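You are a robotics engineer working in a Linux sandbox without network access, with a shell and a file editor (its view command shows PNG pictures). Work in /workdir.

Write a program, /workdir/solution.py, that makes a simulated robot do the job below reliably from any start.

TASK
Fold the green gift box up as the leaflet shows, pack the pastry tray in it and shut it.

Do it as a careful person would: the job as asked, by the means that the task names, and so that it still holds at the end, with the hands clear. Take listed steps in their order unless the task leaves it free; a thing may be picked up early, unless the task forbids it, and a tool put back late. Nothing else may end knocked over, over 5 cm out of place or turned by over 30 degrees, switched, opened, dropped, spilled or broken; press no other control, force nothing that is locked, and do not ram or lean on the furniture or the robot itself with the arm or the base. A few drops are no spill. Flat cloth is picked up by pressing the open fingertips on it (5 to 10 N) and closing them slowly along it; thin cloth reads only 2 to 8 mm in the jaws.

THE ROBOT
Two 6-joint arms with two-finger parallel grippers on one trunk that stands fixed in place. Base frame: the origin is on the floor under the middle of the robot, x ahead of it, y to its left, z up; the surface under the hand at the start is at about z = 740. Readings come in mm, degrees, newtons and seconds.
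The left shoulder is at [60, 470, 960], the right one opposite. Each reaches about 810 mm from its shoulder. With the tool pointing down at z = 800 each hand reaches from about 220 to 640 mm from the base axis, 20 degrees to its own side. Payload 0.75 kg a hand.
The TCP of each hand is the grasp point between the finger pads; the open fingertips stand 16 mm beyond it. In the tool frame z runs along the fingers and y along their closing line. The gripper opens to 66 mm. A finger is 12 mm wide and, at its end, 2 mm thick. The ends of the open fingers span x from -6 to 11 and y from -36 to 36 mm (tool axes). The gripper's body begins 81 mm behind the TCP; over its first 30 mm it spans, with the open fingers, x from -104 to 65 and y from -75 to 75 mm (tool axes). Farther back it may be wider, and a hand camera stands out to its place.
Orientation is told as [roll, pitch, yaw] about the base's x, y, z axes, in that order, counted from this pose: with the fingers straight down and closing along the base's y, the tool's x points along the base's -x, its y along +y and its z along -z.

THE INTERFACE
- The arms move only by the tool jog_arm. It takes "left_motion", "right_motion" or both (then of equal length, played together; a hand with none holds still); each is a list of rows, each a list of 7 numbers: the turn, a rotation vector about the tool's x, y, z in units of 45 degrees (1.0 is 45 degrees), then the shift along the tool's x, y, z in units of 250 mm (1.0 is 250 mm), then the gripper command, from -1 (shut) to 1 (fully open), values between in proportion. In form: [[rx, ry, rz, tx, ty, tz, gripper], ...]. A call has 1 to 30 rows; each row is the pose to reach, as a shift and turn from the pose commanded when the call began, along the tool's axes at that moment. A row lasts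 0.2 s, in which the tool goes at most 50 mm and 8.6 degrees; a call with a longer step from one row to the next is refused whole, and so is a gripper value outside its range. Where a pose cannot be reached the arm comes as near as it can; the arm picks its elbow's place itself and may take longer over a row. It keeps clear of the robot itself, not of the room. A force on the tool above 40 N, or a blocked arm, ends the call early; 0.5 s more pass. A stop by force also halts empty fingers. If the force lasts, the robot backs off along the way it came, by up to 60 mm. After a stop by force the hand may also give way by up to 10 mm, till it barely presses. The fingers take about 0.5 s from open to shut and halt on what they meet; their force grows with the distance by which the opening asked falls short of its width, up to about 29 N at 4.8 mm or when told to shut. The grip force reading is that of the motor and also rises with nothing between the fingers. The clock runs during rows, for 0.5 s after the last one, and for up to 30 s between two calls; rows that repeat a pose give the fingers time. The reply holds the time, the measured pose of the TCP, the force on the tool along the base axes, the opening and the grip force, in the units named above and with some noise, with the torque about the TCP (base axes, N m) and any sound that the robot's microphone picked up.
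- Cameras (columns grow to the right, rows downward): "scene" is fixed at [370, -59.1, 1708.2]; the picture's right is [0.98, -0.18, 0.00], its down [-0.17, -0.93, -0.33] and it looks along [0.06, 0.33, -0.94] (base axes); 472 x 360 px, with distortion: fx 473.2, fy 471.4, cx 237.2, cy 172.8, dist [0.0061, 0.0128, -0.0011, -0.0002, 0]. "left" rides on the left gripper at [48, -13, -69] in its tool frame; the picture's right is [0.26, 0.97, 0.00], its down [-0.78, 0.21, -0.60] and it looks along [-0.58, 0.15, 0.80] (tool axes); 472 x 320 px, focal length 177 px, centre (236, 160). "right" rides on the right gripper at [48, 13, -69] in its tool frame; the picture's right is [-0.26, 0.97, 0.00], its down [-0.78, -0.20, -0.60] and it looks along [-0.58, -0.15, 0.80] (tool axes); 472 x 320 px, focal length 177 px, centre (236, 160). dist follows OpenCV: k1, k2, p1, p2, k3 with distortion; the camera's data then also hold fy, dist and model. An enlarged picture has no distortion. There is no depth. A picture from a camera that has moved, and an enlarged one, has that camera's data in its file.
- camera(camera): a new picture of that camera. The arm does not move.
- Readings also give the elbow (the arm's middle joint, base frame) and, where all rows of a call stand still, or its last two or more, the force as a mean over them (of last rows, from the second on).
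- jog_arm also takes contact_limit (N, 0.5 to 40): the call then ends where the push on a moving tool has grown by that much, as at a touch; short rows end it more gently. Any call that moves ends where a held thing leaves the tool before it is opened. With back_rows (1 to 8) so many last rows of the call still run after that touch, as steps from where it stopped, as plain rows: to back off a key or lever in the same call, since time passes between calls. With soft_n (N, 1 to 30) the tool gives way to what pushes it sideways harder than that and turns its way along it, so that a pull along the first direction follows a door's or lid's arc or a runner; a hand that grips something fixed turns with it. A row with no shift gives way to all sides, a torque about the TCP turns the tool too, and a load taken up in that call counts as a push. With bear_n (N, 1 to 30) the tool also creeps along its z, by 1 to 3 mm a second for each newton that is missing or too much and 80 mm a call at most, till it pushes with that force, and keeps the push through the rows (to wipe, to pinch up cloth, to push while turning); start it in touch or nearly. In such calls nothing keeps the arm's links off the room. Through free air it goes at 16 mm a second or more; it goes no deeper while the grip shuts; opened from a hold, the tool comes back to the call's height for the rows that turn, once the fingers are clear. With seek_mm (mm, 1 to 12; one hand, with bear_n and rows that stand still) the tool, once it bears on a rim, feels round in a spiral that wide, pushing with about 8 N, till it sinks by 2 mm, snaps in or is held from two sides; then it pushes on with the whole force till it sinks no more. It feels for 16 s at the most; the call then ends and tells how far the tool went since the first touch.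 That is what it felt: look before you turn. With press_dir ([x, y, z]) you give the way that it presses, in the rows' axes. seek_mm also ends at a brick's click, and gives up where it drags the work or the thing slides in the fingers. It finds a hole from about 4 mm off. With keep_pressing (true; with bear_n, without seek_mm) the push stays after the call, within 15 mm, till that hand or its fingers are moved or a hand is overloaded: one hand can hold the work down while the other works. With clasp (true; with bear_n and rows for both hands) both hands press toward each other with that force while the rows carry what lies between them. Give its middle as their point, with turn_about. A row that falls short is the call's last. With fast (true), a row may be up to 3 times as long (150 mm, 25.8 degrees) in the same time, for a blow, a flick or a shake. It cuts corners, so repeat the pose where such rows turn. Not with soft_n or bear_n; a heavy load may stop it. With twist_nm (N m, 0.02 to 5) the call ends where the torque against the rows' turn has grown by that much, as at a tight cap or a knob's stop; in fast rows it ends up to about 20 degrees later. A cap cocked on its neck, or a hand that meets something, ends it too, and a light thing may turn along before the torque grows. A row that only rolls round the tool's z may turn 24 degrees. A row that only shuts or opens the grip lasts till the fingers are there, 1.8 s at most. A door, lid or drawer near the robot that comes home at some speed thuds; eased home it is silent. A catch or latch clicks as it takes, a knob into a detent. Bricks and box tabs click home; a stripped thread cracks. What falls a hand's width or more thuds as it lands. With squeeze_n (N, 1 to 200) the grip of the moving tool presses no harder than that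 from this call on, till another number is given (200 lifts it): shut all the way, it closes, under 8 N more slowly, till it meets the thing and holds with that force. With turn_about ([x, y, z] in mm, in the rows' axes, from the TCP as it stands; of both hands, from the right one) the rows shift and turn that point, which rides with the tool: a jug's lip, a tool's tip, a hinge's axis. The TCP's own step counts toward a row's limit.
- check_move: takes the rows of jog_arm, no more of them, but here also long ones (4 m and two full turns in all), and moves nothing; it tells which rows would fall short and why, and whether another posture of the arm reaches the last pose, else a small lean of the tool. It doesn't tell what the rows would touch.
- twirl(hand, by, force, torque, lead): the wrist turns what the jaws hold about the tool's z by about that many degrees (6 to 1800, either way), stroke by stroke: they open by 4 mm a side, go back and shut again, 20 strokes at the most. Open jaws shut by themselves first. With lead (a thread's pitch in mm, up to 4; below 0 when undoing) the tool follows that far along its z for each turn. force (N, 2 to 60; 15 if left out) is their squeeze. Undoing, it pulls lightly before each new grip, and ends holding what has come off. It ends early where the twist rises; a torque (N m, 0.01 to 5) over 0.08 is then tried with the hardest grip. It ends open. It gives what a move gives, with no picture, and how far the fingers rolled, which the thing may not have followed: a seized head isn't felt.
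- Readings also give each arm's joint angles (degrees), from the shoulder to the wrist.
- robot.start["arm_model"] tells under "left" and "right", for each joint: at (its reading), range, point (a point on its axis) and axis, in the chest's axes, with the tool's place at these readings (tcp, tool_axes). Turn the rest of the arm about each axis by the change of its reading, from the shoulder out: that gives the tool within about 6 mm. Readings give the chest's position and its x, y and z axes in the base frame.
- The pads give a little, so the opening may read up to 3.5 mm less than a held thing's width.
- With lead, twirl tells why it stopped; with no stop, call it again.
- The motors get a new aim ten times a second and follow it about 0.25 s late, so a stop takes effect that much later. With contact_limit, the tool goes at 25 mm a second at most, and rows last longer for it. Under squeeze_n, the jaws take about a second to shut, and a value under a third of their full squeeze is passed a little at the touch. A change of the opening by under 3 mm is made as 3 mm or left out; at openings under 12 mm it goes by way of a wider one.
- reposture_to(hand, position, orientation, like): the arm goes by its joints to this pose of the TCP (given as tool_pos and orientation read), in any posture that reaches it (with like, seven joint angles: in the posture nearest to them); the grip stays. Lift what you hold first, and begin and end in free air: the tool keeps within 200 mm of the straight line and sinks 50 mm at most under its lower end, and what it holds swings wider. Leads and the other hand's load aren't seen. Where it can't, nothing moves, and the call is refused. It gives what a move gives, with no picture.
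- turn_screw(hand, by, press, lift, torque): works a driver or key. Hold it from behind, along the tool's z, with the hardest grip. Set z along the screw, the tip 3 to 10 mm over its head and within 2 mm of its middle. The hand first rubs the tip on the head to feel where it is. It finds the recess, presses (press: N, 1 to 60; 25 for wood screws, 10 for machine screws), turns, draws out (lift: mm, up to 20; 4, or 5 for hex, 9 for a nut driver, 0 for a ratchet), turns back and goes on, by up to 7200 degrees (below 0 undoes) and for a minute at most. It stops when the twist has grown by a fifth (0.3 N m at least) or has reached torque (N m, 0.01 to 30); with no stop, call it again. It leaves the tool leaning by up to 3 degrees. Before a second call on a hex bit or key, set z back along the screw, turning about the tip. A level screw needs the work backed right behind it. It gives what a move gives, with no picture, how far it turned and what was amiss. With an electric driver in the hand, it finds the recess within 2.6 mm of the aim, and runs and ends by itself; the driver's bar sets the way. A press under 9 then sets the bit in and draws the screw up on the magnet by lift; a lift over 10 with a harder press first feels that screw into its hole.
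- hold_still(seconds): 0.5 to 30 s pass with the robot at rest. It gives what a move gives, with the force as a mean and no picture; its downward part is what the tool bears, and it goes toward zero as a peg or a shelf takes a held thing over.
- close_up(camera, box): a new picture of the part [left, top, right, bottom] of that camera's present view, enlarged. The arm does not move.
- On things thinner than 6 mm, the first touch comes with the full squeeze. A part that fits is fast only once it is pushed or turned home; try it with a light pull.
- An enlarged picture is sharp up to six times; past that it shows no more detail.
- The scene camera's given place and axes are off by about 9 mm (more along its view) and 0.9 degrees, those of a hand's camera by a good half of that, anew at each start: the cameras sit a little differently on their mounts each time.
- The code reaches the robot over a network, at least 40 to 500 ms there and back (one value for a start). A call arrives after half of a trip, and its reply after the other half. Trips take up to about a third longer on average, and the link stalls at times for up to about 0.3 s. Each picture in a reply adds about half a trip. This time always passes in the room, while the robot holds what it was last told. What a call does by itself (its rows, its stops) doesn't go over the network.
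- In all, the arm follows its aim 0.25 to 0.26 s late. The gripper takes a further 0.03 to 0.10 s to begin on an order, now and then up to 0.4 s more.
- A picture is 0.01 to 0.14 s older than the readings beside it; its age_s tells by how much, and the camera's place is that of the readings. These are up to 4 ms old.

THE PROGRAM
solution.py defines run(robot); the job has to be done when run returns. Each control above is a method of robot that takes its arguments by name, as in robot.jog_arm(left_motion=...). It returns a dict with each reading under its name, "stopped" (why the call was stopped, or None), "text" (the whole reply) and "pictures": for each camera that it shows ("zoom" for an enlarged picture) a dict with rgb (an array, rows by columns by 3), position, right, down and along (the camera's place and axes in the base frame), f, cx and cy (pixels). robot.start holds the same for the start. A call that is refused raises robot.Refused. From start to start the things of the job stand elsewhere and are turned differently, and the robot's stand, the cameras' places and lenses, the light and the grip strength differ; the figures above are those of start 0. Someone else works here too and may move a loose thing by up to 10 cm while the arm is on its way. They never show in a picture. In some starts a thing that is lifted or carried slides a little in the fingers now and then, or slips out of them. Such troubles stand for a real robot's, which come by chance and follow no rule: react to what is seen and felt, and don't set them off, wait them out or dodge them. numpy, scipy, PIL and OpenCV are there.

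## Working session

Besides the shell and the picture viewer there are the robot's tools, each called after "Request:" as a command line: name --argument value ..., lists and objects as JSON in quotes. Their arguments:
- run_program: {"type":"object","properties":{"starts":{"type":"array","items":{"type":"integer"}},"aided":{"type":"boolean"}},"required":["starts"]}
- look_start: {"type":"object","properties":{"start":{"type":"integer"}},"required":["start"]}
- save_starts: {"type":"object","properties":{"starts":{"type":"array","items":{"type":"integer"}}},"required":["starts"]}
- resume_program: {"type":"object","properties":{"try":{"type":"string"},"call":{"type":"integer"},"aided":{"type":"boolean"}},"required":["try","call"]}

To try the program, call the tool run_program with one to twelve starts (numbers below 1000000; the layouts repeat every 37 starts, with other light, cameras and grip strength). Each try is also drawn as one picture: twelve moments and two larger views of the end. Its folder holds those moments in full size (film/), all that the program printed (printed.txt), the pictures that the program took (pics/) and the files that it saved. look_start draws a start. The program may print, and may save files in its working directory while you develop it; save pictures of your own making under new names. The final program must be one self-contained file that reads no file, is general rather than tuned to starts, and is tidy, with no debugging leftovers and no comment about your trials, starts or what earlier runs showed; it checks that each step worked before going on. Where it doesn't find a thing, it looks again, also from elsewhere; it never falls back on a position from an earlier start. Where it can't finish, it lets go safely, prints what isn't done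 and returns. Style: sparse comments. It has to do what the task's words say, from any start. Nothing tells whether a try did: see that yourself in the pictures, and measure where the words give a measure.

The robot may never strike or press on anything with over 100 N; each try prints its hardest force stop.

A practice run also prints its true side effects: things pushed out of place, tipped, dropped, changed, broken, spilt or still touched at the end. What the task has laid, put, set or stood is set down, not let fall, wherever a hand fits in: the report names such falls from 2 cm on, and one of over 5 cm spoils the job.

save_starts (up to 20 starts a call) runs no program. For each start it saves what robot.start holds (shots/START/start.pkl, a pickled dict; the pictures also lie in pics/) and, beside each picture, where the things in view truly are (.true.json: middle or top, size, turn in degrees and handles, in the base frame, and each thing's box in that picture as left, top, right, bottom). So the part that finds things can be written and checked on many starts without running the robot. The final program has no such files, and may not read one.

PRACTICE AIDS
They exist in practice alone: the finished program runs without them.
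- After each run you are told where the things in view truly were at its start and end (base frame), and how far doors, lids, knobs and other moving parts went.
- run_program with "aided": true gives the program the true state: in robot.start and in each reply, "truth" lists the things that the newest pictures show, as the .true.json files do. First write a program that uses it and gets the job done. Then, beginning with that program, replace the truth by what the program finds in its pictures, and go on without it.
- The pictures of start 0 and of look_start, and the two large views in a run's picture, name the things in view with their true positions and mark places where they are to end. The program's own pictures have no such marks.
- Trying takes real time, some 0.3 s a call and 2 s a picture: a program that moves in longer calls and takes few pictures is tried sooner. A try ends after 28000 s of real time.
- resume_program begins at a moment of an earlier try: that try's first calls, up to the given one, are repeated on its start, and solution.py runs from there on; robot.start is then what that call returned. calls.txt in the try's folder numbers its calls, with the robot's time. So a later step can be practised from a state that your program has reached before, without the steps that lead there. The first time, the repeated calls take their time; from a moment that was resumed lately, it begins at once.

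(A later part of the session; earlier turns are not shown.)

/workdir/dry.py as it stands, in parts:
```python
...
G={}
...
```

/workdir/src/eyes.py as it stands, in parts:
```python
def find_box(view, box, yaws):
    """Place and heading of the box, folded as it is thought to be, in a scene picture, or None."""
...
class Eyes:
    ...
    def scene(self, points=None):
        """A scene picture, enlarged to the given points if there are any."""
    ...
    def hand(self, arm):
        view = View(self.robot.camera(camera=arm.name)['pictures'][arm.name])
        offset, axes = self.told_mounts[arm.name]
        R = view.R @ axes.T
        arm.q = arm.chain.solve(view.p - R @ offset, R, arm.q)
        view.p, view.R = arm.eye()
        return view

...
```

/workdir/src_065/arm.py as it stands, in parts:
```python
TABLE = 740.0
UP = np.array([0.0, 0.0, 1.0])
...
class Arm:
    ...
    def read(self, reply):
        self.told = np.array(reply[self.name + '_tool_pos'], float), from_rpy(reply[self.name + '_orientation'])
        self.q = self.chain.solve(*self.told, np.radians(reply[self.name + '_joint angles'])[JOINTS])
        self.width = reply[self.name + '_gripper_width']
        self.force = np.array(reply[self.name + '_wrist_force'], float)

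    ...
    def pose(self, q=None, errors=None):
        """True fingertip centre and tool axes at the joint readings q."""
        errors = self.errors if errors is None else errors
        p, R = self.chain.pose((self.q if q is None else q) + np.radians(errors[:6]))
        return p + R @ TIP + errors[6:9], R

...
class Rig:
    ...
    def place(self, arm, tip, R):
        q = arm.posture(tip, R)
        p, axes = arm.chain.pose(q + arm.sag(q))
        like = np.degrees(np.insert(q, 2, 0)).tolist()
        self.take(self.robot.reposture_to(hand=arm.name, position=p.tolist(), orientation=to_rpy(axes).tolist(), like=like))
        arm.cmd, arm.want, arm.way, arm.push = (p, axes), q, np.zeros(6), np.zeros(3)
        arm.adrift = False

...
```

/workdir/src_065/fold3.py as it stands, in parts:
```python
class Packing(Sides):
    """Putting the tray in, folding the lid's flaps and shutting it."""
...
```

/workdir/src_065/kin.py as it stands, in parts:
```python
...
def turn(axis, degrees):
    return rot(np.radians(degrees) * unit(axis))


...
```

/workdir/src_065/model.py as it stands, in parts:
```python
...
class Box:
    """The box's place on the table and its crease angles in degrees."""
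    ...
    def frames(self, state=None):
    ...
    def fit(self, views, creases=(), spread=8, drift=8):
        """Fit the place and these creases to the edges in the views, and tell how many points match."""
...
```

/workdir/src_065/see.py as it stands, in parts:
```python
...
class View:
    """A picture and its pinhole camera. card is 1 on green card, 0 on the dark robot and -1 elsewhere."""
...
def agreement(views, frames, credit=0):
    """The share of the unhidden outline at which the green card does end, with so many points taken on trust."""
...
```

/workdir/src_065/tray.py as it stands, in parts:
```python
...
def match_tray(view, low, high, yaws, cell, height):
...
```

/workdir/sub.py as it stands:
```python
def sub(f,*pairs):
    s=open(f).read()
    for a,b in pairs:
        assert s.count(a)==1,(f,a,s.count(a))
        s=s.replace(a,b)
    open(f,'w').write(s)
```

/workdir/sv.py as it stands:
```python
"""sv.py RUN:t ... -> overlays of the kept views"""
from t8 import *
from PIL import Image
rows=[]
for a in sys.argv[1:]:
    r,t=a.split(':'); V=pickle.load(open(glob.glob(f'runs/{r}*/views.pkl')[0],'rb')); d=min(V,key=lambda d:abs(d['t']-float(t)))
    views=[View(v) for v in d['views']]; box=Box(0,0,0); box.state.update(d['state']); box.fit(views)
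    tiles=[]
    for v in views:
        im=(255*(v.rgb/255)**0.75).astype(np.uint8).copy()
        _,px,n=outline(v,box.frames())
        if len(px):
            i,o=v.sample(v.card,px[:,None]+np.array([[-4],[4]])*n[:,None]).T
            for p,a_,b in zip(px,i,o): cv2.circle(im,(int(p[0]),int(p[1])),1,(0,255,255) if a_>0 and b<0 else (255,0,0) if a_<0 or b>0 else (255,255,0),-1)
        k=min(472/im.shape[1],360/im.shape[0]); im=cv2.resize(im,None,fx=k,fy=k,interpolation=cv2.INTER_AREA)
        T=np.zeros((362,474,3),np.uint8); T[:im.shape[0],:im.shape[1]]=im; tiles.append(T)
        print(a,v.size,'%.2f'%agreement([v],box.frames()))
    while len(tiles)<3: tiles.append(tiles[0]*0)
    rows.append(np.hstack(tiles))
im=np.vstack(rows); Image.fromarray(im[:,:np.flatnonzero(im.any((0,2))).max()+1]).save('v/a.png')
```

View /workdir/runs/066_start2077/film.png

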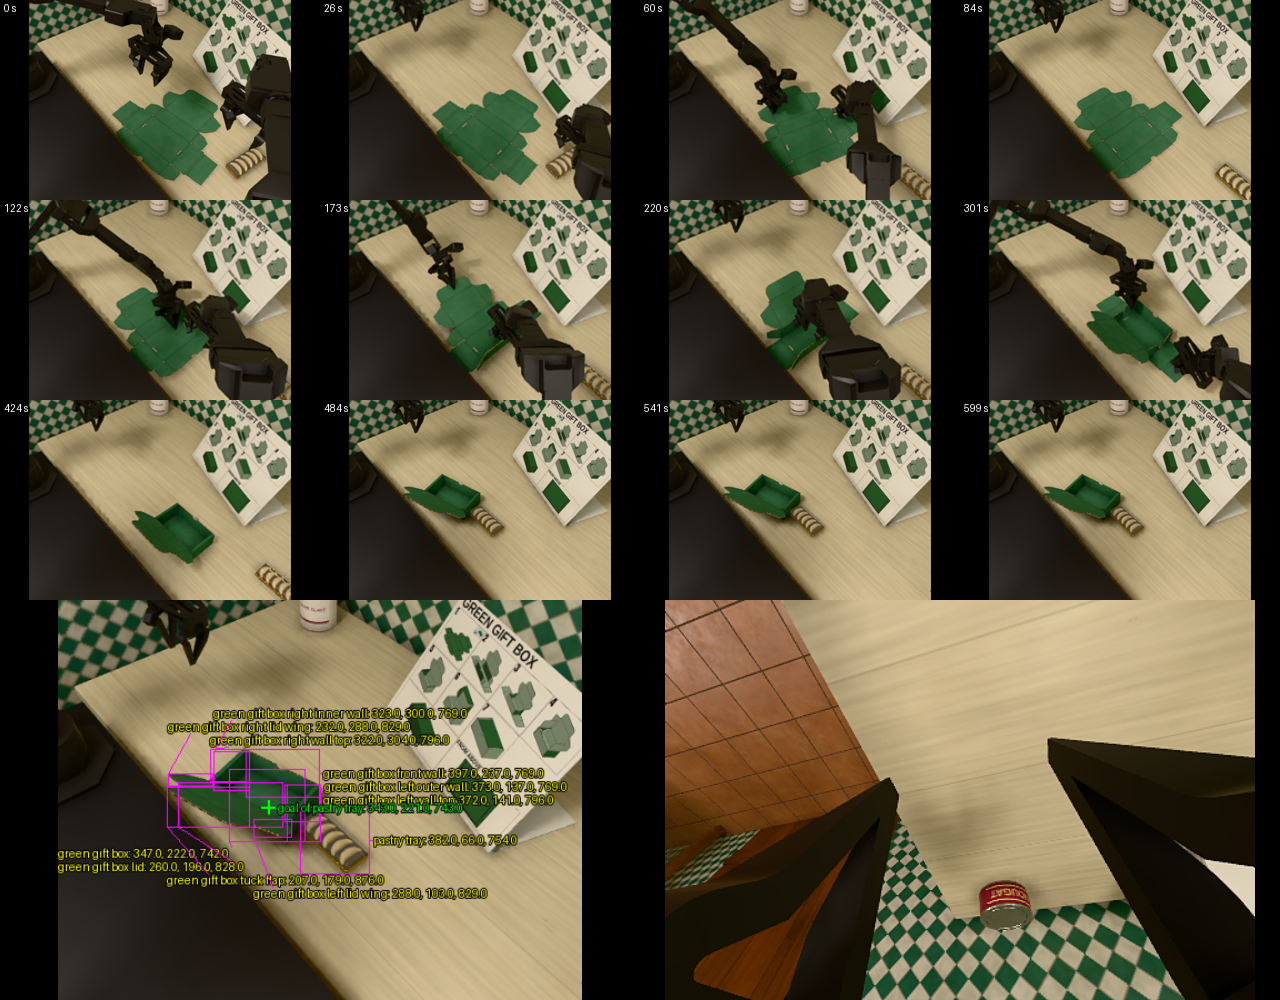

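```bash
cd /workdir && cat src/eyes.py src/see.py src/model.py
```

```text
def find_box(view, box, yaws):
    """Place and heading of the box, folded as it is thought to be, in a scene picture, or None."""
    cell = 4.0
    x, y = np.meshgrid(np.arange(-150, 950, cell), np.arange(-700, 800, cell), indexing='ij')
    pixels = view.project(np.dstack([x, y, np.full_like(x, TABLE)]))
    votes = (view.holds(pixels, 0) * view.sample(view.card, pixels)).astype(np.float32)
    best = 0.35, None
    for yaw in yaws:
        shape = np.zeros((151, 151), np.uint8)
        for name, (R, t) in box.frames({**box.state, 'yaw': yaw}).items():
            shadow = view.on_plane(view.project(PANELS[name][3] @ R.T + t), TABLE) - box.at(0, 0, 0)
            cv2.fillPoly(shape, [np.round(shadow[:, 1::-1] / cell + 75).astype(np.int32)], 1)
        shape = 2.0 * shape - cv2.dilate(shape, np.ones((11, 11)))
        score = cv2.matchTemplate(votes, shape.astype(np.float32), cv2.TM_CCORR) / np.abs(shape).sum()
        i, j = np.unravel_index(score.argmax(), score.shape)
        if score[i, j] > best[0]:
            best = score[i, j], (x[i + 75, j + 75], y[i + 75, j + 75], yaw)
    return best[1]


def nudged(pose, x):
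    return pose[0] + x[:3], rot(np.radians(x[3:6])) @ pose[1]


def sight_blank(view, box, spread, reach):
    """Pose of a camera in the frame of the flat blank and the root of its information, or None."""
    frames, best, guesses = box.frames(), (None, 60, None), [np.zeros(6)]
    if reach > 12:
        guesses += list(np.random.default_rng(0).normal(0, 0.45, (6, 6)) * spread)
    if reach > 16 and (place := find_box(view, box, box.state['yaw'] + np.arange(-12, 13, 3))):
        spin = box.state['yaw'] - place[2]
        eye = box.at(0, 0, 0) + turn(UP, spin) @ (view.p - [*place[:2], TABLE])
        guesses.append(np.r_[eye - view.p, spin * UP])
    for guess in guesses:
        reaches = [r for r in (24, 16, 10, 6, 4, 3, 3) if r <= reach]
        fit = fit_edges([view], lambda x: (frames, [nudged((view.p, view.R), x)]), guess, spread, reaches)
        best = max(best, fit, key=lambda fit: fit[1])
    if best[0] is None:
        return None
    view.p, view.R = p, R = nudged((view.p, view.R), best[0])
    if agreement([view], frames) < 0.7:
        return None
    axes, origin = frames['base']
    cover = np.linalg.inv(best[2]) + np.diag([0.4] * 3 + [0.08] * 3) ** 2
    return axes.T @ (p - origin), axes.T @ R, np.linalg.cholesky(np.linalg.inv(cover)).T


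class Eyes:
    """The three cameras, calibrated together with the arms on the flat blank."""

    ARM_SPREAD = np.array([1.5, 1.5, 1.5, 2.5, 2.5, 2.5, 3, 3, 2, 5, 5, 7, 0.5, 0.5, 0.5])
    SCENE_SPREAD = np.array([7, 7, 12, 0.8, 0.8, 0.8])

    def __init__(self, rig):
        self.rig, self.robot = rig, rig.robot
        self.nominal = View(rig.robot.start['pictures']['scene'])
        self.errors = np.zeros(6)
        self.sightings, self.places, self.fingers = [], [], []
        self.told_mounts = {}
        for name, arm in rig.arms.items():
            view, (p, R) = View(rig.robot.start['pictures'][name]), arm.told
            self.told_mounts[name] = R.T @ (view.p - p), R.T @ view.R

    def scene(self, points=None):
        """A scene picture, enlarged to the given points if there are any."""
        if points is None:
            view = View(self.robot.camera(camera='scene')['pictures']['scene'])
        else:
            pixels = self.nominal.project(points, nudged((self.nominal.p, self.nominal.R), self.errors))
            middle = (pixels.min(0) + pixels.max(0)) / 2
            half = self.nominal.size / 2 * np.clip(((np.ptp(pixels, axis=0) + 20) / self.nominal.size).max(), 0.2, 1)
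            middle = np.clip(middle, half, self.nominal.size - half)
            view = View(self.robot.close_up(camera='scene', box=np.r_[middle - half, middle + half].tolist())['pictures']['zoom'])
        view.p, view.R = nudged((self.nominal.p, self.nominal.R), self.errors)
        return view

    def hand(self, arm):
        view = View(self.robot.camera(camera=arm.name)['pictures'][arm.name])
        offset, axes = self.told_mounts[arm.name]
        R = view.R @ axes.T
        arm.q = arm.chain.solve(view.p - R @ offset, R, arm.q)
        view.p, view.R = arm.eye()
        return view

    def survey(self, box, arms):
        """Sight the flat blank with the scene camera and these hands, and refit the calibration and its place."""
        view = self.scene(box.corners())
        box.fit([view], drift=20)
        sighting = sight_blank(view, box, np.array([40, 40, 25, 2, 2, 2.0]), 10)
        if sighting is not None:
            self.places.append(box.place().tolist())
            self.sightings.append((len(self.places) - 1, None, None, *sighting))
        elif arms and agreement([view], box.frames(), 100) > 0.7:
            box.put(self.places[-1])
        else:
            raise Failed('the blank is not where it was')
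        for arm in arms:
            view, sure = self.hand(arm), sum(arm is sighting[1] for sighting in self.sightings) >= 2
            sighting = sight_blank(view, box, np.repeat([7, 2.0] if sure else [20, 5.0], 3), 16 if sure else 24)
            if sighting is not None:
                self.sightings.append((len(self.places) - 1, arm, arm.q, *sighting))
            for sign in (1, -1):
                corners = finger_corners(view, arm.name, arm.width, sign) if arm.width > 60 else None
                if corners is not None:
                    self.fingers.append((arm, finger_points(arm.width, sign)[1:3], (corners - view.c) / view.f))
        self.calibrate()
        box.put(self.places[-1])

    def calibrate(self):
        arms = list(self.rig.arms.values())
        spread = np.r_[self.ARM_SPREAD, self.ARM_SPREAD, self.SCENE_SPREAD]

        def misses(x):
            errors, places, out = dict(zip(arms, x[:30].reshape(2, 15))), x[36:].reshape(-1, 3), [x[:36] / spread]
            for index, arm, q, p, R, weight in self.sightings:
                eye, axes = arm.eye(q, errors[arm]) if arm else nudged((self.nominal.p, self.nominal.R), x[30:36])
                heading = turn(UP, places[index, 2])
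                origin = np.r_[places[index, :2], TABLE + CARD / 2]
                out.append(weight @ np.r_[origin + heading @ p - eye, np.degrees(rotvec(heading @ R @ axes.T))])
            mounts = {arm: arm.mount(errors[arm]) for arm in arms}
            for arm, points, rays in self.fingers:
                local = (points - mounts[arm][0]) @ mounts[arm][1]
                out.append(((local[:, :2] / local[:, 2:] - rays) / 0.008).ravel())
            return out

        x = np.r_[arms[0].errors, arms[1].errors, self.errors, np.ravel(self.places)]
        for scale in 200, 40, 15, 8, 5, 5:
            parts = misses(x)
            miss = np.concatenate(parts)
            weight = np.concatenate([np.full(len(part), 1 / (1 + part @ part / scale ** 2)) for part in parts])
            weight[:36] = 1
            J = np.array([(np.concatenate(misses(x + step)) - miss) / 0.01 for step in 0.01 * np.eye(len(x))]).T
            x = x - np.linalg.lstsq(weight[:, None] * J, weight * miss, rcond=None)[0]
        arms[0].errors, arms[1].errors, self.errors, self.places = x[:15], x[15:30], x[30:36], x[36:].reshape(-1, 3).tolist()
        self.misfit = np.concatenate(misses(x))
PIXEL = 0.5


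class View:
    """A picture and its pinhole camera. card is 1 on green card, 0 on the dark robot and -1 elsewhere."""

    def __init__(self, picture):
        self.rgb = np.asarray(picture['rgb'], np.float32)
        self.p = np.array(picture['position'], float)
        self.R = Rotation.from_matrix(np.array([picture[k] for k in ('right', 'down', 'along')]).T).as_matrix()
        self.f = np.array([picture['f'], picture.get('fy', picture['f'])])
        self.c = np.array([picture['cx'], picture['cy']])
        red, green, _ = cv2.GaussianBlur(self.rgb, (0, 0), 0.6).transpose(2, 0, 1)
        pale = (red > 0.6 * np.percentile(red, 98)) & (red > 0.85 * green) & (red < 1.5 * green)
        if pale.mean() > 0.02:
            red = red * np.median(green[pale] / red[pale]) * 1.1
        self.tint, self.light = green - red, green + red
        self.green = self.tint / (self.light + 12)
        lit = self.light > 0.4 * np.percentile(self.light, 95)
        card = cv2.morphologyEx(np.uint8(self.green > 0.1), cv2.MORPH_CLOSE, np.ones((5, 5)))
        self.card = np.where(card, 1, -1.0 * lit).astype(np.float32)
        self.size = np.array(self.tint.shape[::-1])

    def project(self, points, pose=None):
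        p, R = pose or (self.p, self.R)
        local = (np.asarray(points) - p) @ R
        return self.c + self.f * local[..., :2] / np.maximum(local[..., 2:], 5)

    def on_plane(self, pixels, z):
        rays = (np.asarray(pixels, float) - self.c) / self.f @ self.R.T[:2] + self.R[:, 2]
        return self.p + rays * (z - self.p[2]) / rays[..., 2:]

    def sample(self, image, pixels):
        pixels = np.asarray(pixels, np.float32) - PIXEL
        return cv2.remap(image, pixels[..., 0], pixels[..., 1], cv2.INTER_LINEAR, borderMode=cv2.BORDER_REPLICATE)

    def holds(self, pixels, margin=3):
        return ((pixels > margin) & (pixels < self.size - margin)).all(-1)

    def edges(self, pixels, normals, reach):
        """How far along each normal the green card gives way to the lighter table, and where it does at all."""
        steps = np.arange(-reach - 4, reach + 4.1, 0.5)
        line = pixels[:, None] + steps[:, None] * normals[:, None]
        green, tint, light = (self.sample(image, line) for image in (self.green, self.tint, self.light))
        inner, outer = slice(0, -12), slice(12, None)
        drop = tint[:, 4:-8] - tint[:, 8:-4]
        fine = (green[:, inner] > 0.12) & (green[:, outer] < 0.06) & (light[:, outer] > 1.1 * light[:, inner])
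        fine &= self.holds(line[:, inner], 1) & self.holds(line[:, outer], 1)
        score = np.where(fine, drop, 0) / (1 + (steps[6:-6] / reach) ** 2)
        best = score.argmax(1)
        rows = np.arange(len(pixels))[:, None]
        window = tint[rows, best[:, None] + np.arange(13)]
        share = np.clip((window - window[:, -1:]) / np.maximum(window[:, :1] - window[:, -1:], 1), 0, 1)
        return steps[best] + 0.5 * (share.sum(1) - 0.5), score.max(1) > 0


def make_samples(spacing=4):
    samples = []
    for index, (_, _, _, outline) in enumerate(PANELS.values()):
        for a, b in zip(outline, np.roll(outline, -1, 0)):
            count = max(1, round(np.linalg.norm(b - a) / spacing))
            samples += [(index, *(a + (b - a) * (k + 0.5) / count), *unit(b - a)) for k in range(count)]
    samples = np.array(samples)
    return samples[:, 0].astype(int), samples[:, 1:4], samples[:, 4:]


OWNER, RIM, RUN = make_samples()


def rim_points(frames, eye):
    """The rim samples and their directions, on the face of each panel that the eye sees."""
    R, t = (np.array(part)[OWNER] for part in zip(*frames.values()))
    points = np.einsum('nij,nj->ni', R, RIM) + t
    face = np.clip(8 * (R[:, :, 2] * (eye - points)).sum(1) / np.linalg.norm(eye - points, axis=1), -1, 1)
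    return points + CARD / 2 * face[:, None] * R[:, :, 2], np.einsum('nij,nj->ni', R, RUN)


def silhouette(view, frames, pose=None):
    mask = np.zeros(view.tint.shape, np.uint8)
    eye, axes = pose or (view.p, view.R)
    for name, (R, t) in frames.items():
        corners = PANELS[name][3] @ R.T + t
        corners += CARD / 2 * R[:, 2] * np.sign(R[:, 2] @ (eye - corners[0]))
        depth = (corners - eye) @ axes[:, 2] - 8
        kept = []
        for a, b, da, db in zip(corners, np.roll(corners, -1, 0), depth, np.roll(depth, -1)):
            kept += [a] * int(da > 0) + [a + (b - a) * da / (da - db or 1)] * int(da * db < 0)
        if kept:
            cv2.fillPoly(mask, [np.round((view.project(kept, pose) - PIXEL) * 16).astype(np.int32)], 1, shift=4)
    return mask


def outline(view, frames, pose=None):
    """Indices, pixels and outward normals of the rim samples that lie on the silhouette."""
    eye, axes = pose or (view.p, view.R)
    points, runs = rim_points(frames, eye)
    pixels = view.project(points, pose)
    normals = (view.project(points + 0.1 * runs, pose) - pixels) @ [[0, 1], [-1, 0]]
    normals /= np.linalg.norm(normals, axis=1, keepdims=True) + 1e-9
    mask = silhouette(view, frames, pose)
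    near, far = (view.sample(mask, pixels[:, None] + np.array([k, 2 * k])[:, None] * normals[:, None]) for k in (1.8, -1.8))
    normals[near[:, 0] > far[:, 0]] *= -1
    keep = (near[:, 0] != far[:, 0]) & (np.minimum(near[:, 1], far[:, 1]) == 0) & view.holds(pixels)
    keep &= (points - eye) @ axes[:, 2] > 20
    return np.flatnonzero(keep), pixels[keep], normals[keep]


def agreement(views, frames, credit=0):
    """The share of the unhidden outline at which the green card does end, with so many points taken on trust."""
    good, bad = credit, 0
    for view in views:
        _, pixels, normals = outline(view, frames)
        if len(pixels):
            inside, outside = view.sample(view.card, pixels[:, None] + np.array([[-4], [4]]) * normals[:, None]).T
            good += ((inside > 0) & (outside < 0)).sum()
            bad += ((inside < 0) | (outside > 0)).sum()
    return good / (good + bad + 5)


def fit_edges(views, scene, x, spread, reaches):
    """Fit x so that scene(x), which gives the panel frames and a pose for each view, meets the seen edges."""
    x0, x, spread = np.array(x, float), np.array(x, float), np.array(spread, float)
    for reach in reaches:
        frames, poses = scene(x)
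        found = []
        for view, pose in zip(views, poses):
            index, pixels, normals = outline(view, frames, pose)
            gap, seen = view.edges(pixels, normals, reach) if len(index) else (np.zeros(0), np.zeros(0, bool))
            found.append((index[seen], (pixels + gap[:, None] * normals)[seen], normals[seen]))

        def misses(x):
            frames, poses = scene(x)
            return np.concatenate([((view.project(rim_points(frames, pose[0])[0][index], pose) - pixels) * normals).sum(1)
                                   for view, pose, (index, pixels, normals) in zip(views, poses, found)])

        miss = misses(x)
        J = np.array([(misses(x + 0.01 * d) - miss) / 0.01 for d in np.diag(spread)]).T
        step, noise = np.zeros(len(x)), max(0.5, reach / 5)
        for scale in (3 * noise, 1.5 * noise, noise, noise):
            weight = 1 / (1 + ((miss + J @ step) / scale) ** 2) ** 2 / (3 * noise) ** 2
            info = J.T @ (weight[:, None] * J) + np.eye(len(x))
            step = -np.linalg.solve(info, J.T @ (weight * miss) + (x - x0) / spread)
        x = x + step * spread
    return x, int((np.abs(miss + J @ step) < 1.2).sum()), info / np.outer(spread, spread)
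CARD = 2.6
SIDES = {'left': 1, 'right': -1}
PLACE = ['x', 'y', 'yaw']


def mirrored(half):
    return half + [(u, -v) for u, v in half[::-1]]


def make_panels():
    """name: (parent, point on the crease, crease axis, outline), flat; u points to the lid, v to the left."""
    notch = [(-106.4, 11.6), (-101.2, 9.7), (-97.2, 5.9), (-95.7, 1)]
    tuck = [(206.2, 72.2), (232, 72.2), (240.7, 70.7), (247.7, 66.3), (253.2, 58.5), (254.9, 49)]
    ear = [(55, 85), (55, 128), (59, 132), (88.5, 132), (102.7, 107), (104, 85)]
    wing = [(109.8, 77), (110.7, 85), (113.3, 90.7), (119.7, 99.4), (129.6, 108.5), (141.6, 117),
            (151.7, 122.5), (183, 122.5), (199.5, 77)]
    panels = {
        'base': (None, (0, 0), (0, 1), mirrored([(-51.5, 88.2), (51.5, 88.2)])),
        'front': ('base', (-51.5, 0), (0, 1), mirrored([(-51.5, 85), (-106.4, 85)] + notch)),
        'back': ('base', (51.5, 0), (0, -1), mirrored([(51.5, 85), (106.5, 85)])),
        'lid': ('back', (106.5, 0), (0, -1), mirrored([(106.5, 77.4), (206.2, 77.4)])),
        'tuck': ('lid', (206.2, 0), (0, -1), mirrored(tuck))}
    for side, s in SIDES.items():
        strip = lambda u0, v0, u1, v1: [(-u0, v0), (-u1, v1), (u1, v1), (u0, v0)]
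        for name, parent, at, outline in [
                ('front ear', 'front', 85, [(-u, v) for u, v in ear]), ('back ear', 'back', 85, ear),
                ('wing', 'lid', 77, wing), ('outer', 'base', 88.2, strip(52.9, 88.2, 52.7, 143.3)),
                ('top', side + ' outer', 143.3, strip(48.8, 143.3, 48.4, 150.1)),
                ('inner', side + ' top', 150.1, strip(48.4, 150.1, 45.4, 202.8))]:
            panels[f'{side} {name}'] = (parent, (0, s * at), (s, 0), [(u, s * v) for u, v in outline])
    return {name: (parent, np.array([*at, 0.0]), np.array([*axis, 0.0]), np.array([[*p, 0.0] for p in outline]))
            for name, (parent, at, axis, outline) in panels.items()}


PANELS = make_panels()
RANGES = {'front': (0, 110), 'back': (0, 110), 'lid': (-60, 90), 'tuck': (0, 110),
          'ear': (-40, 110), 'wing': (0, 110), 'outer': (0, 70), 'top': (0, 70)}


class Box:
    """The box's place on the table and its crease angles in degrees."""

    def __init__(self, x, y, yaw):
        self.state = {'x': x, 'y': y, 'yaw': yaw}
        self.state.update({name: 0.0 for name in PANELS if name != 'base' and not name.endswith('inner')})

    def frames(self, state=None):
        s = state or self.state
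        frames = {'base': (turn(UP, s['yaw']), np.array([s['x'], s['y'], TABLE + CARD / 2]))}
        for name, (parent, at, axis, _) in PANELS.items():
            if parent:
                R, t = frames[parent]
                c, n = np.cos(a := np.radians(s[name.replace('inner', 'top')])), np.sin(a)
                step = c * np.eye(3) + n * np.cross(np.eye(3), axis) + (1 - c) * np.outer(axis, axis)
                frames[name] = R @ step, t + R @ (at - step @ at)
        return frames

    def place(self):
        return np.array([self.state[name] for name in PLACE], float)

    def put(self, place):
        self.state.update(zip(PLACE, place))

    def corners(self):
        return np.vstack([PANELS[name][3] @ R.T + t for name, (R, t) in self.frames().items()])

    def axes(self):
        return turn(UP, self.state['yaw'])

    def at(self, u, v, height):
        """A point in the frame of the box, this high over the table."""
        return np.array([self.state['x'], self.state['y'], TABLE]) + self.axes() @ [u, v, height]

    def standing(self, side):
        return self.state[side + ' outer'] == 90

    def fixed(self, name):
        """Whether a side wall that has been rolled over holds this crease."""
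        if name in ('front', 'back'):
            return any(map(self.standing, SIDES))
        return name.endswith(('outer', 'top', 'ear')) and self.standing(name.split()[0])

    def fit(self, views, creases=(), spread=8, drift=8):
        """Fit the place and these creases to the edges in the views, and tell how many points match."""
        creases = [name for name in dict.fromkeys(creases) if not self.fixed(name)]
        names, spread = PLACE + creases, [drift, drift, drift / 3] + [spread] * len(creases)
        scene = lambda x: (self.frames({**self.state, **dict(zip(names, x))}), [(view.p, view.R) for view in views])
        x, count, _ = fit_edges(views, scene, [self.state[name] for name in names], spread, [16, 10, 6, 4, 3])
        self.state.update(zip(names, x))
        return count

    def scan(self, views, names):
        """Try these creases at all angles, and take those that cover the seen card clearly better."""
        names = [name for name in names if name.endswith(('outer', 'top')) or not self.fixed(name)]
        cover = lambda state: sum(view.card[silhouette(view, self.frames(state)) > 0].sum() for view in views)
        grids = [range(low, high + 1, 10) for low, high in (RANGES[name.split()[-1]] for name in names)]
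        options = [{**self.state, **dict(zip(names, angles))} for angles in (*product(*grids), [90] * len(names))]
        covers = [cover(option) for option in options]
        if max(covers) > cover(self.state) + 150 + min(0.1 * np.ptp(covers), 400):
            self.state = options[np.argmax(covers)]
```

```bash
cd /workdir && ls runs/066_start2077/pics | tail -n +150 | head -80 | tr '\n' ' '; echo; awk '$0 ~ /4[345][0-9]\./' runs/066_start2077/calls.txt | cut -c1-140 | head -40; cat dry.py | head -60; cat res.py
```

```text
208_left.png 209_zoom.json 209_zoom.png 213_left.json 213_left.png 214_right.json 214_right.png 215_zoom.json 215_zoom.png 228_right.json 228_right.png 229_zoom.json 229_zoom.png 240_right.json 240_right.png 241_left.json 241_left.png 242_zoom.json 242_zoom.png 248_zoom.json 248_zoom.png 250_right.json 250_right.png 251_left.json 251_left.png 252_zoom.json 252_zoom.png 261_left.json 261_left.png 262_zoom.json 262_zoom.png 273_left.json 273_left.png 274_right.json 274_right.png 275_zoom.json 275_zoom.png 281_zoom.json 281_zoom.png 282_scene.json 282_scene.png 283_zoom.json 283_zoom.png 285_left.json 285_left.png 286_right.json 286_right.png 288_zoom.json 288_zoom.png 291_right.json 291_right.png 294_right.json 294_right.png 299_left.json 299_left.png 300_zoom.json 300_zoom.png 301_right.json 301_right.png 309_right.json 309_right.png 310_zoom.json 310_zoom.png 316_scene.json 316_scene.png 317_zoom.json 317_zoom.png 319_left.json 319_left.png 320_right.json 320_right.png 322_zoom.json 322_zoom.png 327_scene.json 327_scene.png 328_zoom.json 328_zoom.png 330_left.json 330_left.png 331_right.json 
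246 430.1 s camera
247 433.9 s jog_arm
248 434.1 s close_up
249 442.3 s jog_arm
250 445.8 s jog_arm
251 446.0 s camera
252 448.1 s jog_arm
253 448.3 s camera
254 450.3 s jog_arm
255 453.0 s jog_arm
256 454.1 s jog_arm
257 456.6 s jog_arm
258 456.8 s camera
259 457.2 s close_up
260 457.6 s camera
"""Offline dry run: posture quality and hand clearances along the planned tracks."""
import pickle, numpy as np, subprocess, sys
from scipy.spatial import ConvexHull
src=''.join(open(f'src/{n}.py').read()+'\n\n' for n in 'kin model see fing arm eyes tray job'.split())
import glob
src+=''.join(open(f).read()+'\n\n' for f in sorted(glob.glob('src/fold*.py')))
G={}
exec(compile(src,'prog','exec'),G)
globals().update({k:v for k,v in G.items() if not k.startswith('__')})
np.set_printoptions(precision=1,suppress=True,linewidth=200)
def boxpts(x,y,z): return np.array([[a,b,c] for a in x for b in y for c in z],float)
FING=np.vstack([boxpts((-2.5,8.5),(0,2),(16.4,)),boxpts((-30,34),(4,26),(-50,)),boxpts((-25,25),(7,27),(-81,))])
RIGID=[boxpts((-35,35),(-75,75),(-81,-105)),boxpts((-104,-45),(-25,25),(-100,-145)),boxpts((30,65),(-35,35),(-60,-110)),boxpts((-45,45),(-42,42),(-105,-220))]
def surf(P,n=7):
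    H=ConvexHull(P); w=np.array([[i,j,n-i-j] for i in range(n+1) for j in range(n+1-i)])/n
    return np.unique(np.vstack([w@P[s] for s in H.simplices]).round(2),axis=0), H.equations
FS=[surf(FING),surf(FING*[1,-1,1])]; RS=[surf(P) for P in RIGID]
def parts(tip,R,w):
    o=tip-R@TIP; out=[]
    for (P,E),s in zip(FS+RS,[1,-1,0,0,0,0]):
        t=o+R[:,1]*s*w/2; out.append((P@R.T+t,E,R,t))
    return out
NAMES=['f+','f-','rail','cam','side','wrist']
def dist(part,pts):
    _,E,R,t=part
    return (((pts-t)@R)@E[:,:3].T+E[:,3]).max(1).min()
def hands(a,b):
    return min((max(dist(p,q[0]),dist(q,p[0])),NAMES[i]+'/'+NAMES[j]) for i,p in enumerate(a) for j,q in enumerate(b))
import cv2
def panel_points(box,step=4):
    out={}
    for name,(R,t) in box.frames().items():
        o=PANELS[name][3]; lo,hi=o.min(0),o.max(0)
        g=np.array([[u,v,0] for u in np.arange(lo[0],hi[0],step) for v in np.arange(lo[1],hi[1],step) if cv2.pointPolygonTest(o[:,:2].astype(np.float32),(float(u),float(v)),False)>=0]+list(RIM[OWNER==list(PANELS).index(name)]))
        out[name]=g@R.T+t
    return out
def to_box(a,box,skip=()):
    P=panel_points(box); r=[]
    for n,p in P.items():
        if n in skip: continue
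        d,k=min((dist(q,p)-1.3,NAMES[i]) for i,q in enumerate(a)); r.append((round(d),n,k))
    return [x for x in sorted(r)[:4] if x[0]<15]
class Fake:
    class Refused(Exception): pass
    def __init__(s,n=3): s.start=pickle.load(open(f'shots/{n}/start.pkl','rb'))
    def hold_still(s,seconds): return None
SEG=[]
def play(self,tracks,rest=0,**o):
    n=max(2,int(max(t[-1,0] for t in tracks.values())/0.2)); self.clock+=n*0.2+0.2*rest+0.65
    for k in np.linspace(0,1,n):
        for arm,t in tracks.items():
            row=np.array([np.interp(k*t[-1,0],t[:,0],c) for c in t.T]); arm.q=arm.want=row[1:7]; arm.grip=arm.width=row[7]; arm.push=row[8:]
        ps={a:parts(*a.pose(),a.width) for a in self.arms.values()}
        d=hands(*ps.values())
        for arm in tracks:
            tip,R=arm.pose(); lim=np.degrees(np.minimum(arm.q-arm.chain.range[:,0],arm.chain.range[:,1]-arm.q))
            SEG.append((arm.name[0],np.degrees(arm.q[4]),np.linalg.norm(tip-216*R[:,2]-arm.shoulder),lim.min(),d,min(p[0][:,2].min() for p in ps[arm][2:])-TABLE,int(lim.argmin())))
def place(self,arm,tip,R): arm.q=arm.want=arm.posture(tip,R); arm.adrift=False
def say(job,label,*arms):
    s='%5.1f %s'%(job.rig.clock,label)
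import sys,pickle,glob,base64,zlib
run=glob.glob(f'runs/{sys.argv[1]}*')[0]; D=pickle.load(open(run+'/log.pkl','rb'))
t=float(sys.argv[2]) if len(sys.argv)>2 else 1e9
l=[x for x in D['log'] if x['r']['time']<=t+0.05][-1]
l=dict(l,start=D['start'],scene=D['scene'])
open('src/state.py','w').write('STATE = %r\n'%base64.b64encode(zlib.compress(pickle.dumps(l))))
print(run,l['r']['time'],[x[:60] for x in open(run+'/calls.txt') if abs(float(x.split()[1])-l['r']['time'])<0.3])
```

```bash
cd /workdir && python3 - <<'E'
from PIL import Image
import json
r='runs/066_start2077/pics/'
names=['291_right','294_right','301_right','299_left']
im=Image.new('RGB',(944*2,640*2))
for i,n in enumerate(names):
    im.paste(Image.open(r+n+'.png').resize((944,640)),(944*(i%2),640*(i//2)))
im.resize((1416,960)).save('v/a.png')
print(open(r+'294_right.json').read()[:900])
E
ls runs/066_start2077/pics/ | grep -c true; ls runs | tail -60 | tr '\n' ' '
```

```text
{"position": [477.8, -367.2, 866.7], "right": [-0.9826, 0.174, -0.0642], "down": [0.1027, 0.799, 0.5925], "along": [0.1544, 0.5756, -0.803], "f": 177.3, "cx": 236.0, "cy": 160.0, "age_s": 0.034}
0
045_start3 046_start0 046_start10 046_start5 047_start10 048_start0 048_start14 048_start23 048_start9 049_start14 050_start14 050_start23 050_start24 050_start9 051_start16 051_start20 051_start22 051_start24 051_start46 052_start42 052_start46 052_start65 052_start69 052_start71 052_start73 053_start19 053_start30 053_start35 053_start71 054_start19 055_start113 055_start151 055_start189 055_start228 055_start266 055_start75 056_start304 056_start344 056_start382 056_start420 056_start459 056_start498 056_start536 062_start2003 062_start2075 062_start2097 062_start420 063_start420 064_start420 065_start2075 066_start2001 066_start2077 066_start2086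 066_start3018 066_start3022 066_start3023 066_start3024 066_start3026 066_start3028 066_start3030 
```

View /workdir/v/a.png

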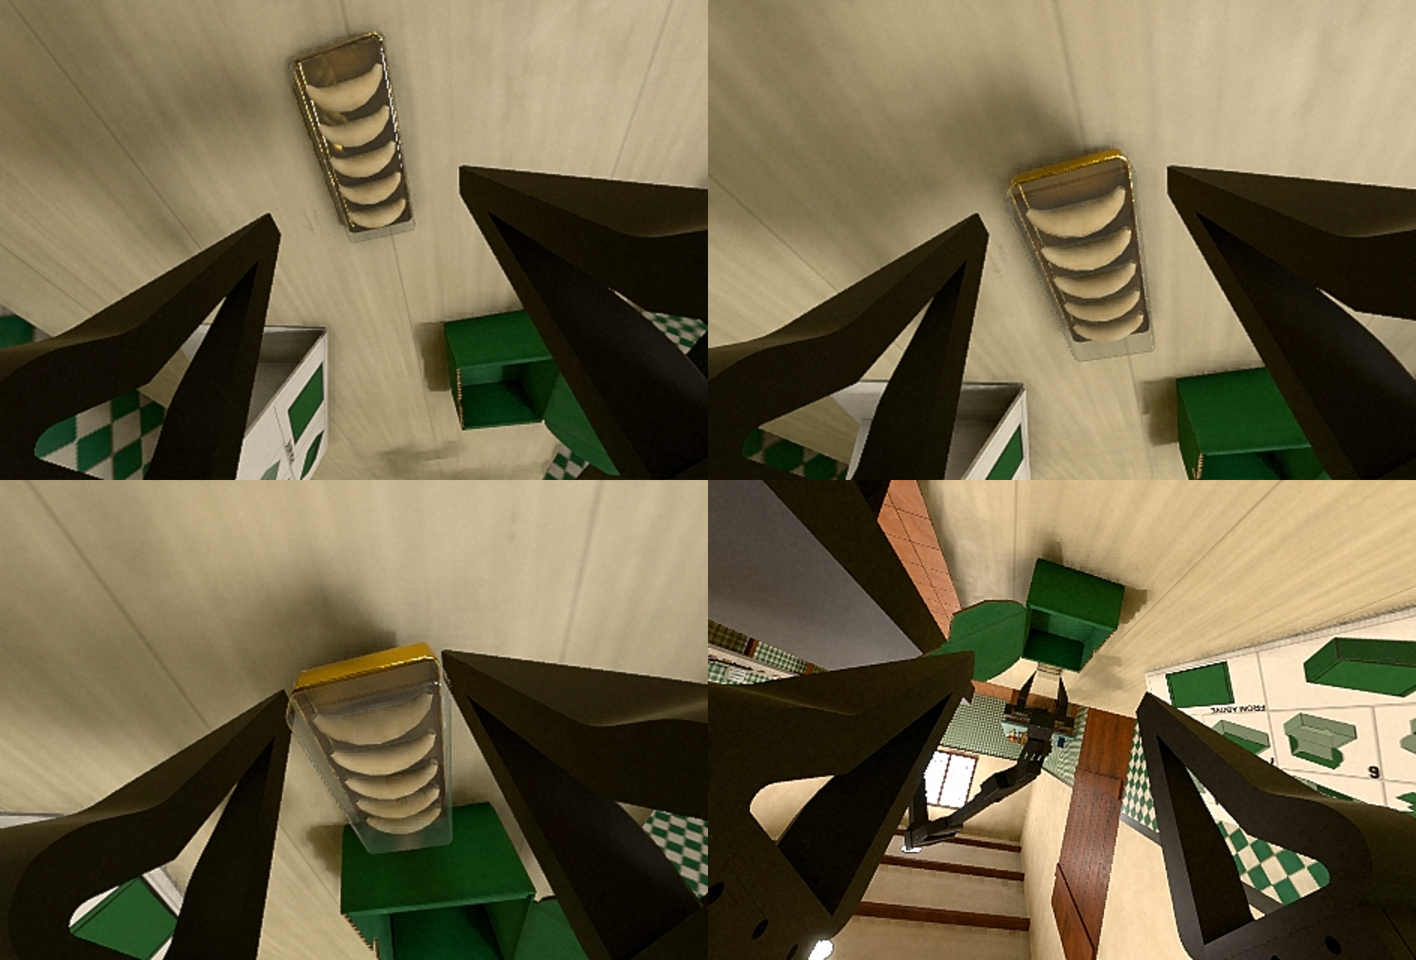

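```bash
cd /workdir && cat > rp.py <<'E'
"""Replay helper: calibrated views of a run."""
from dry import *
import json, os, glob
from PIL import Image
G['out']=lambda *a: None
def load(run):
    run=glob.glob(f'runs/{run}*')[0]
    D=pickle.load(open(run+'/log.pkl','rb'))
    calls=[l.split() for l in open(run+'/calls.txt')]
    shots=[float(c[1]) for c in calls if c[3] in('camera','close_up')]
    pics=sorted(p for p in glob.glob(run+'/pics/*.png') if not os.path.basename(p).startswith('000'))
    return run,D,list(zip(shots,pics)),len(shots)==len(pics)
def pic(p):
    d=json.load(open(p[:-4]+'.json')); d['rgb']=np.array(Image.open(p).convert('RGB')); return d
def job_at(run,D,t):
    l=[x for x in D['log'] if x['r']['time']<=t+0.01][-1]
    class R:
        class Refused(Exception): pass
    r=R(); r.start=dict(D['start']); r.start['pictures']={k:pic(run+f'/pics/000_{k}.png') for k in('scene','left','right')}
    job=Packing(r); s=l['state']
    for a in (job.left,job.right): vars(a).update(s['arms'][a.name])
    vars(job).update(s['job']); vars(job.eyes).update(s['eyes']); job.box.state.update(s['box'])
    return job,l
def hand_view(job,p):
    name=p[:-4].split('_')[-1]
    job.robot.camera=lambda camera:{'pictures':{camera:pic(p)}}
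    return job.eyes.hand(getattr(job,name))
def truth_after(D,t,name):
    for x in D['log']:
        if x['r']['time']>=t:
            for k in x['r'].get('truth') or []:
                if k['name']==name: return k
def truth_before(D,t,name):
    for x in D['log'][::-1]:
        if x['r']['time']<=t:
            for k in x['r'].get('truth') or []:
                if k['name']==name: return k
E
cat > t20.py <<'E'
from rp import *
rows=[]
for name in sorted(os.listdir('runs')):
    if name<'051' or not os.path.exists(f'runs/{name}/log.pkl'): continue
    run,D,shots,ok=load(name)
    if not ok or not os.path.exists(run+'/pics/000_left.png'): print(name,'skip'); continue
    for t,p in shots:
        if not p.endswith('right.png'): continue
        try: job,l=job_at(run,D,t)
        except IndexError: continue
        arm=job.right; tip,R=arm.pose(); T=truth_after(D,t,'pastry tray')
        if T is None or R[2,2]>-0.7: continue
        c=np.array(T['centre'])
        if np.hypot(*(tip-c)[:2])>90 or tip[2]>TABLE+70 or arm.width<45: continue
        v=hand_view(job,p); held=job.rig.carrying or arm.width<60
        h=tip[2]-job.grip_height+14 if held else TABLE+14
        if held: c=np.array(truth_before(D,t,'pastry tray')['centre']) if 0 else c
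        ax=turn(UP,T['yaw'])[:2,0]
        rows.append(dict(run=name,t=t,p=p,held=held,tip=tip,R=R,h=h,view=dict(rgb=v.rgb.astype(np.uint8),position=v.p,right=v.R[:,0],down=v.R[:,1],along=v.R[:,2],f=v.f[0],cx=v.c[0],cy=v.c[1]),T=T))
pickle.dump(rows,open('trayviews.pkl','wb')); print(len(rows),sum(r['held'] for r in rows))
E
time python3 t20.py
```

```text
054_start19 skip
063_start420 skip
064_start420 skip
065_start2075 skip
86 0
real	1m19.890s
user	1m12.597s
sys	0m5.811s
```

```bash
cd /workdir && python3 - <<'E'
from sub import sub
sub('t20.py',("T=truth_after(D,t,'pastry tray')","T=(truth_before if arm.width<60 else truth_after)(D,t,'pastry tray')"))
E
python3 t20.py
cat > t21.py <<'E'
from rp import *
rows=pickle.load(open('trayviews.pkl','rb'))
for r in rows:
    v=View(r['view']); T=r['T']; c=np.array(T['centre'][:2]); ax=turn(UP,T['yaw'])[:2,:2]; tip=r['tip']
    res=[]
    for w in (20,110):
        s,p=match_tray(v,tip[:2]-w,tip[:2]+w,range(0,360,10),3.0,r['h'])
        s,p=match_tray(v,p[:2]-5,p[:2]+5,p[2]+np.arange(-8,8.1,1),1.0,r['h'])
        res.append((s,(p[:2]-c)@ax))
    flag='  <<<' if abs(res[1][1][0])>9 or abs(res[0][1][0])>9 else ''
    print('%-15s %5.0f %s z%3.0f off%s tilt%2.0f'%(r['run'],r['t'],'H' if r['held'] else ' ',tip[2]-TABLE,(c-tip[:2])@ax,T['tilt']),*['| %.2f %s'%x for x in res],flag)
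E
python3 t21.py > o21.txt; grep -c . o21.txt; grep '<<<' o21.txt; grep ' H ' o21.txt | cut -c1-120
```

```text
054_start19 skip
063_start420 skip
064_start420 skip
065_start2075 skip
112 26
112
051_start24        22   z 38 off[ 46.  -26.9] tilt 0 | 0.67 [-26.3  -2.5] | 0.77 [-3.  -2.1]   <<<
056_start498       23   z 41 off[-34.5 -60.9] tilt 0 | 0.19 [26.3 28. ] | 0.63 [-3.7 -1.7]   <<<
062_start2075     490 H z 36 off[-2.3  4.3] tilt 1 | 0.44 [-18.7  -4.3] | 0.44 [-18.7  -4.3]   <<<
066_start2077     448   z 41 off[62.5 -7.9] tilt 0 | 0.58 [-43.5   5.5] | 0.77 [2.5 4.7]   <<<
066_start2077     458 H z 33 off[60.4 -6.9] tilt 8 | 0.39 [-71.4   8.1] | 0.39 [-71.4   8.1]   <<<
055_start113      513 H z 36 off[ 1.6 -2.8] tilt 0 | 0.66 [-2.6  2.8] | 0.66 [-2.6  2.8] 
055_start151      448 H z 35 off[-1.5  4.1] tilt 0 | 0.67 [ 2.5 -4.1] | 0.67 [ 2.5 -4.1] 
055_start189      468 H z 35 off[ 2.4 -4.6] tilt 0 | 0.67 [-1.4  4.6] | 0.67 [-1.4  4.6] 
055_start228      427 H z 36 off[ 4.2 -0.9] tilt 0 | 0.69 [-4.2  0.9] | 0.69 [-4.2  0.9] 
055_start266      550 H z 36 off[-5.2  5.8] tilt 0 | 0.64 [ 3.2 -5.8] | 0.64 [ 3.2 -5.8] 
055_start75       575 H z 34 off[ 0.2 -0.7] tilt 0 | 0.66 [-1.2  0.7] | 0.66 [-1.2  0.7] 
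056_start304      451 H z 37 off[-0.4 -1.5] tilt 0 | 0.65 [0.4 1.5] | 0.65 [0.4 1.5] 
056_start344      506 H z 34 off[-0.2  0.7] tilt 0 | 0.61 [-0.8 -0.7] | 0.61 [-0.8 -0.7] 
056_start382      490 H z 36 off[2.9 1.7] tilt 0 | 0.71 [-1.9 -1.7] | 0.71 [-1.9 -1.7] 
056_start459      436 H z 34 off[-2.9 -1.6] tilt 0 | 0.69 [2.9 1.6] | 0.69 [2.9 1.6] 
056_start498      495 H z 36 off[3.  0.6] tilt 0 | 0.66 [ 0.  -0.6] | 0.66 [ 0.  -0.6] 
056_start536      426 H z 36 off[-2.4 -3.5] tilt 0 | 0.70 [0.4 3.6] | 0.70 [0.4 3.6] 
062_start2003     664 H z 35 off[-0.4 -9.5] tilt 0 | 0.73 [-1.6  9.5] | 0.73 [-1.6  9.5] 
062_start2075     490 H z 36 off[-2.3  4.3] tilt 1 | 0.44 [-18.7  -4.3] | 0.44 [-18.7  -4.3]   <<<
062_start2097     574 H z 36 off[-0.6 -0.7] tilt 1 | 0.68 [0.6 0.7] | 0.68 [0.6 0.7] 
062_start420      430 H z 36 off[3.7 0.7] tilt 0 | 0.74 [-0.7 -0.8] | 0.74 [-0.7 -0.8] 
066_start2001     474 H z 34 off[-4.7  3.4] tilt 0 | 0.70 [ 2.7 -3.4] | 0.70 [ 2.7 -3.4] 
066_start2077     458 H z 33 off[60.4 -6.9] tilt 8 | 0.39 [-71.4   8.1] | 0.39 [-71.4   8.1]   <<<
066_start2086     432 H z 34 off[-4.4  5.1] tilt 0 | 0.71 [ 3.4 -5.1] | 0.71 [ 3.4 -5.1] 
066_start3018     442 H z 35 off[0.2 3. ] tilt 0 | 0.69 [-1.2 -3. ] | 0.69 [-1.2 -3. ] 
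066_start3022     482 H z 36 off[-3.   0.5] tilt 0 | 0.70 [ 2.  -0.5] | 0.70 [ 2.  -0.5] 
066_start3023     476 H z 37 off[-0.2 -0.5] tilt 0 | 0.71 [-0.8  0.5] | 0.71 [-0.8  0.5] 
066_start3024     438 H z 35 off[-1.5  0.8] tilt 0 | 0.68 [ 1.5 -0.8] | 0.68 [ 1.5 -0.8] 
066_start3026     725 H z 34 off[-0.  -1.1] tilt 1 | 0.60 [-0.9  0.1] | 0.60 [-0.9  0.1] 
066_start3028     707 H z 37 off[ 1.3 -3.3] tilt 0 | 0.70 [-2.3  3.4] | 0.70 [-2.3  3.4] 
066_start3030     456 H z 36 off[ 1.6 -1.1] tilt 0 | 0.73 [-2.6  1.1] | 0.73 [-2.6  1.1] 
```

```bash
cd /workdir && cat > t22.py <<'E'
from rp import *
import time
run,D,shots,ok=load('066_start2077')
V=pickle.load(open(run+'/views.pkl','rb'))
job,l=job_at(run,D,456.6)
good=dict(job.box.state); print({k:round(float(v)) for k,v in good.items()})
for t,p in shots:
    if t>480 and p.endswith('scene.png'):
        job.robot.camera=lambda camera:{'pictures':{camera:pic(p)}}
        v=job.eyes.scene()
        for lid,tuck in (-49,3),(19,3),(-42,54),(90,3):
            job.box.state={**good,'lid':lid,'tuck':tuck}
            print(t,lid,tuck,find_box(v,job.box,np.arange(0,360,5)))
        break
for k in V:
    if k['t']>490:
        views=[View(x) for x in k['views']]
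        b=Box(0,0,0); b.state={**good,'x':347,'y':222,'yaw':197}
        a0=[round(agreement([v],b.frames()),2) for v in views]
        n=b.fit(views,['lid','tuck'],5)
        print(k['t'],a0,n,agreement(views,b.frames()),b.place(),b.state['lid'],b.state['tuck'])
E
python3 t22.py; python3 sv.py 066_start2077:531
```

```text
{'x': 377, 'y': 4, 'yaw': 181, 'front': 89, 'back': 89, 'lid': -49, 'tuck': 3, 'left front ear': 90, 'left back ear': 90, 'left wing': 0, 'left outer': 90, 'left top': 90, 'right front ear': 90, 'right back ear': 90, 'right wing': 0, 'right outer': 90, 'right top': 90}
483.9 -49 3 (np.float64(346.0), np.float64(236.0), np.int64(195))
483.9 19 3 (np.float64(306.0), np.float64(224.0), np.int64(10))
483.9 -42 54 (np.float64(334.0), np.float64(232.0), np.int64(200))
483.9 90 3 (np.float64(338.0), np.float64(232.0), np.int64(15))
493.2 [np.float64(0.89), np.float64(0.88), np.float64(0.7)] 659 0.9088145896656535 [345.4 222.5 196.2] -48.8003896066113 1.687621319818436
512.0 [np.float64(0.89), np.float64(0.88), np.float64(0.67)] 606 0.9152 [345.4 223.  196.3] -49.03075961886077 2.2359788255798607
531.0 [np.float64(0.91), np.float64(0.9), np.float64(0.74)] 700 0.9183098591549296 [345.4 222.6 196.3] -48.64429421834377 1.3319894548248115
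550.2 [np.float64(0.92), np.float64(0.89), np.float64(0.71)] 698 0.9178082191780822 [345.3 222.4 196.2] -48.740625048059705 1.63082673939087
569.4 [np.float64(0.89), np.float64(0.9), np.float64(0.75)] 690 0.9175977653631285 [345.3 222.6 196.2] -48.75808392475817 1.6720104085045717
589.2 [np.float64(0.89), np.float64(0.89), np.float64(0.73)] 673 0.9127988748241913 [345.3 222.9 196.3] -48.62641599568176 1.2797041582507203
066_start2077:531 [472 320] 0.22
066_start2077:531 [472 320] 0.70
066_start2077:531 [472 357] 0.28
```

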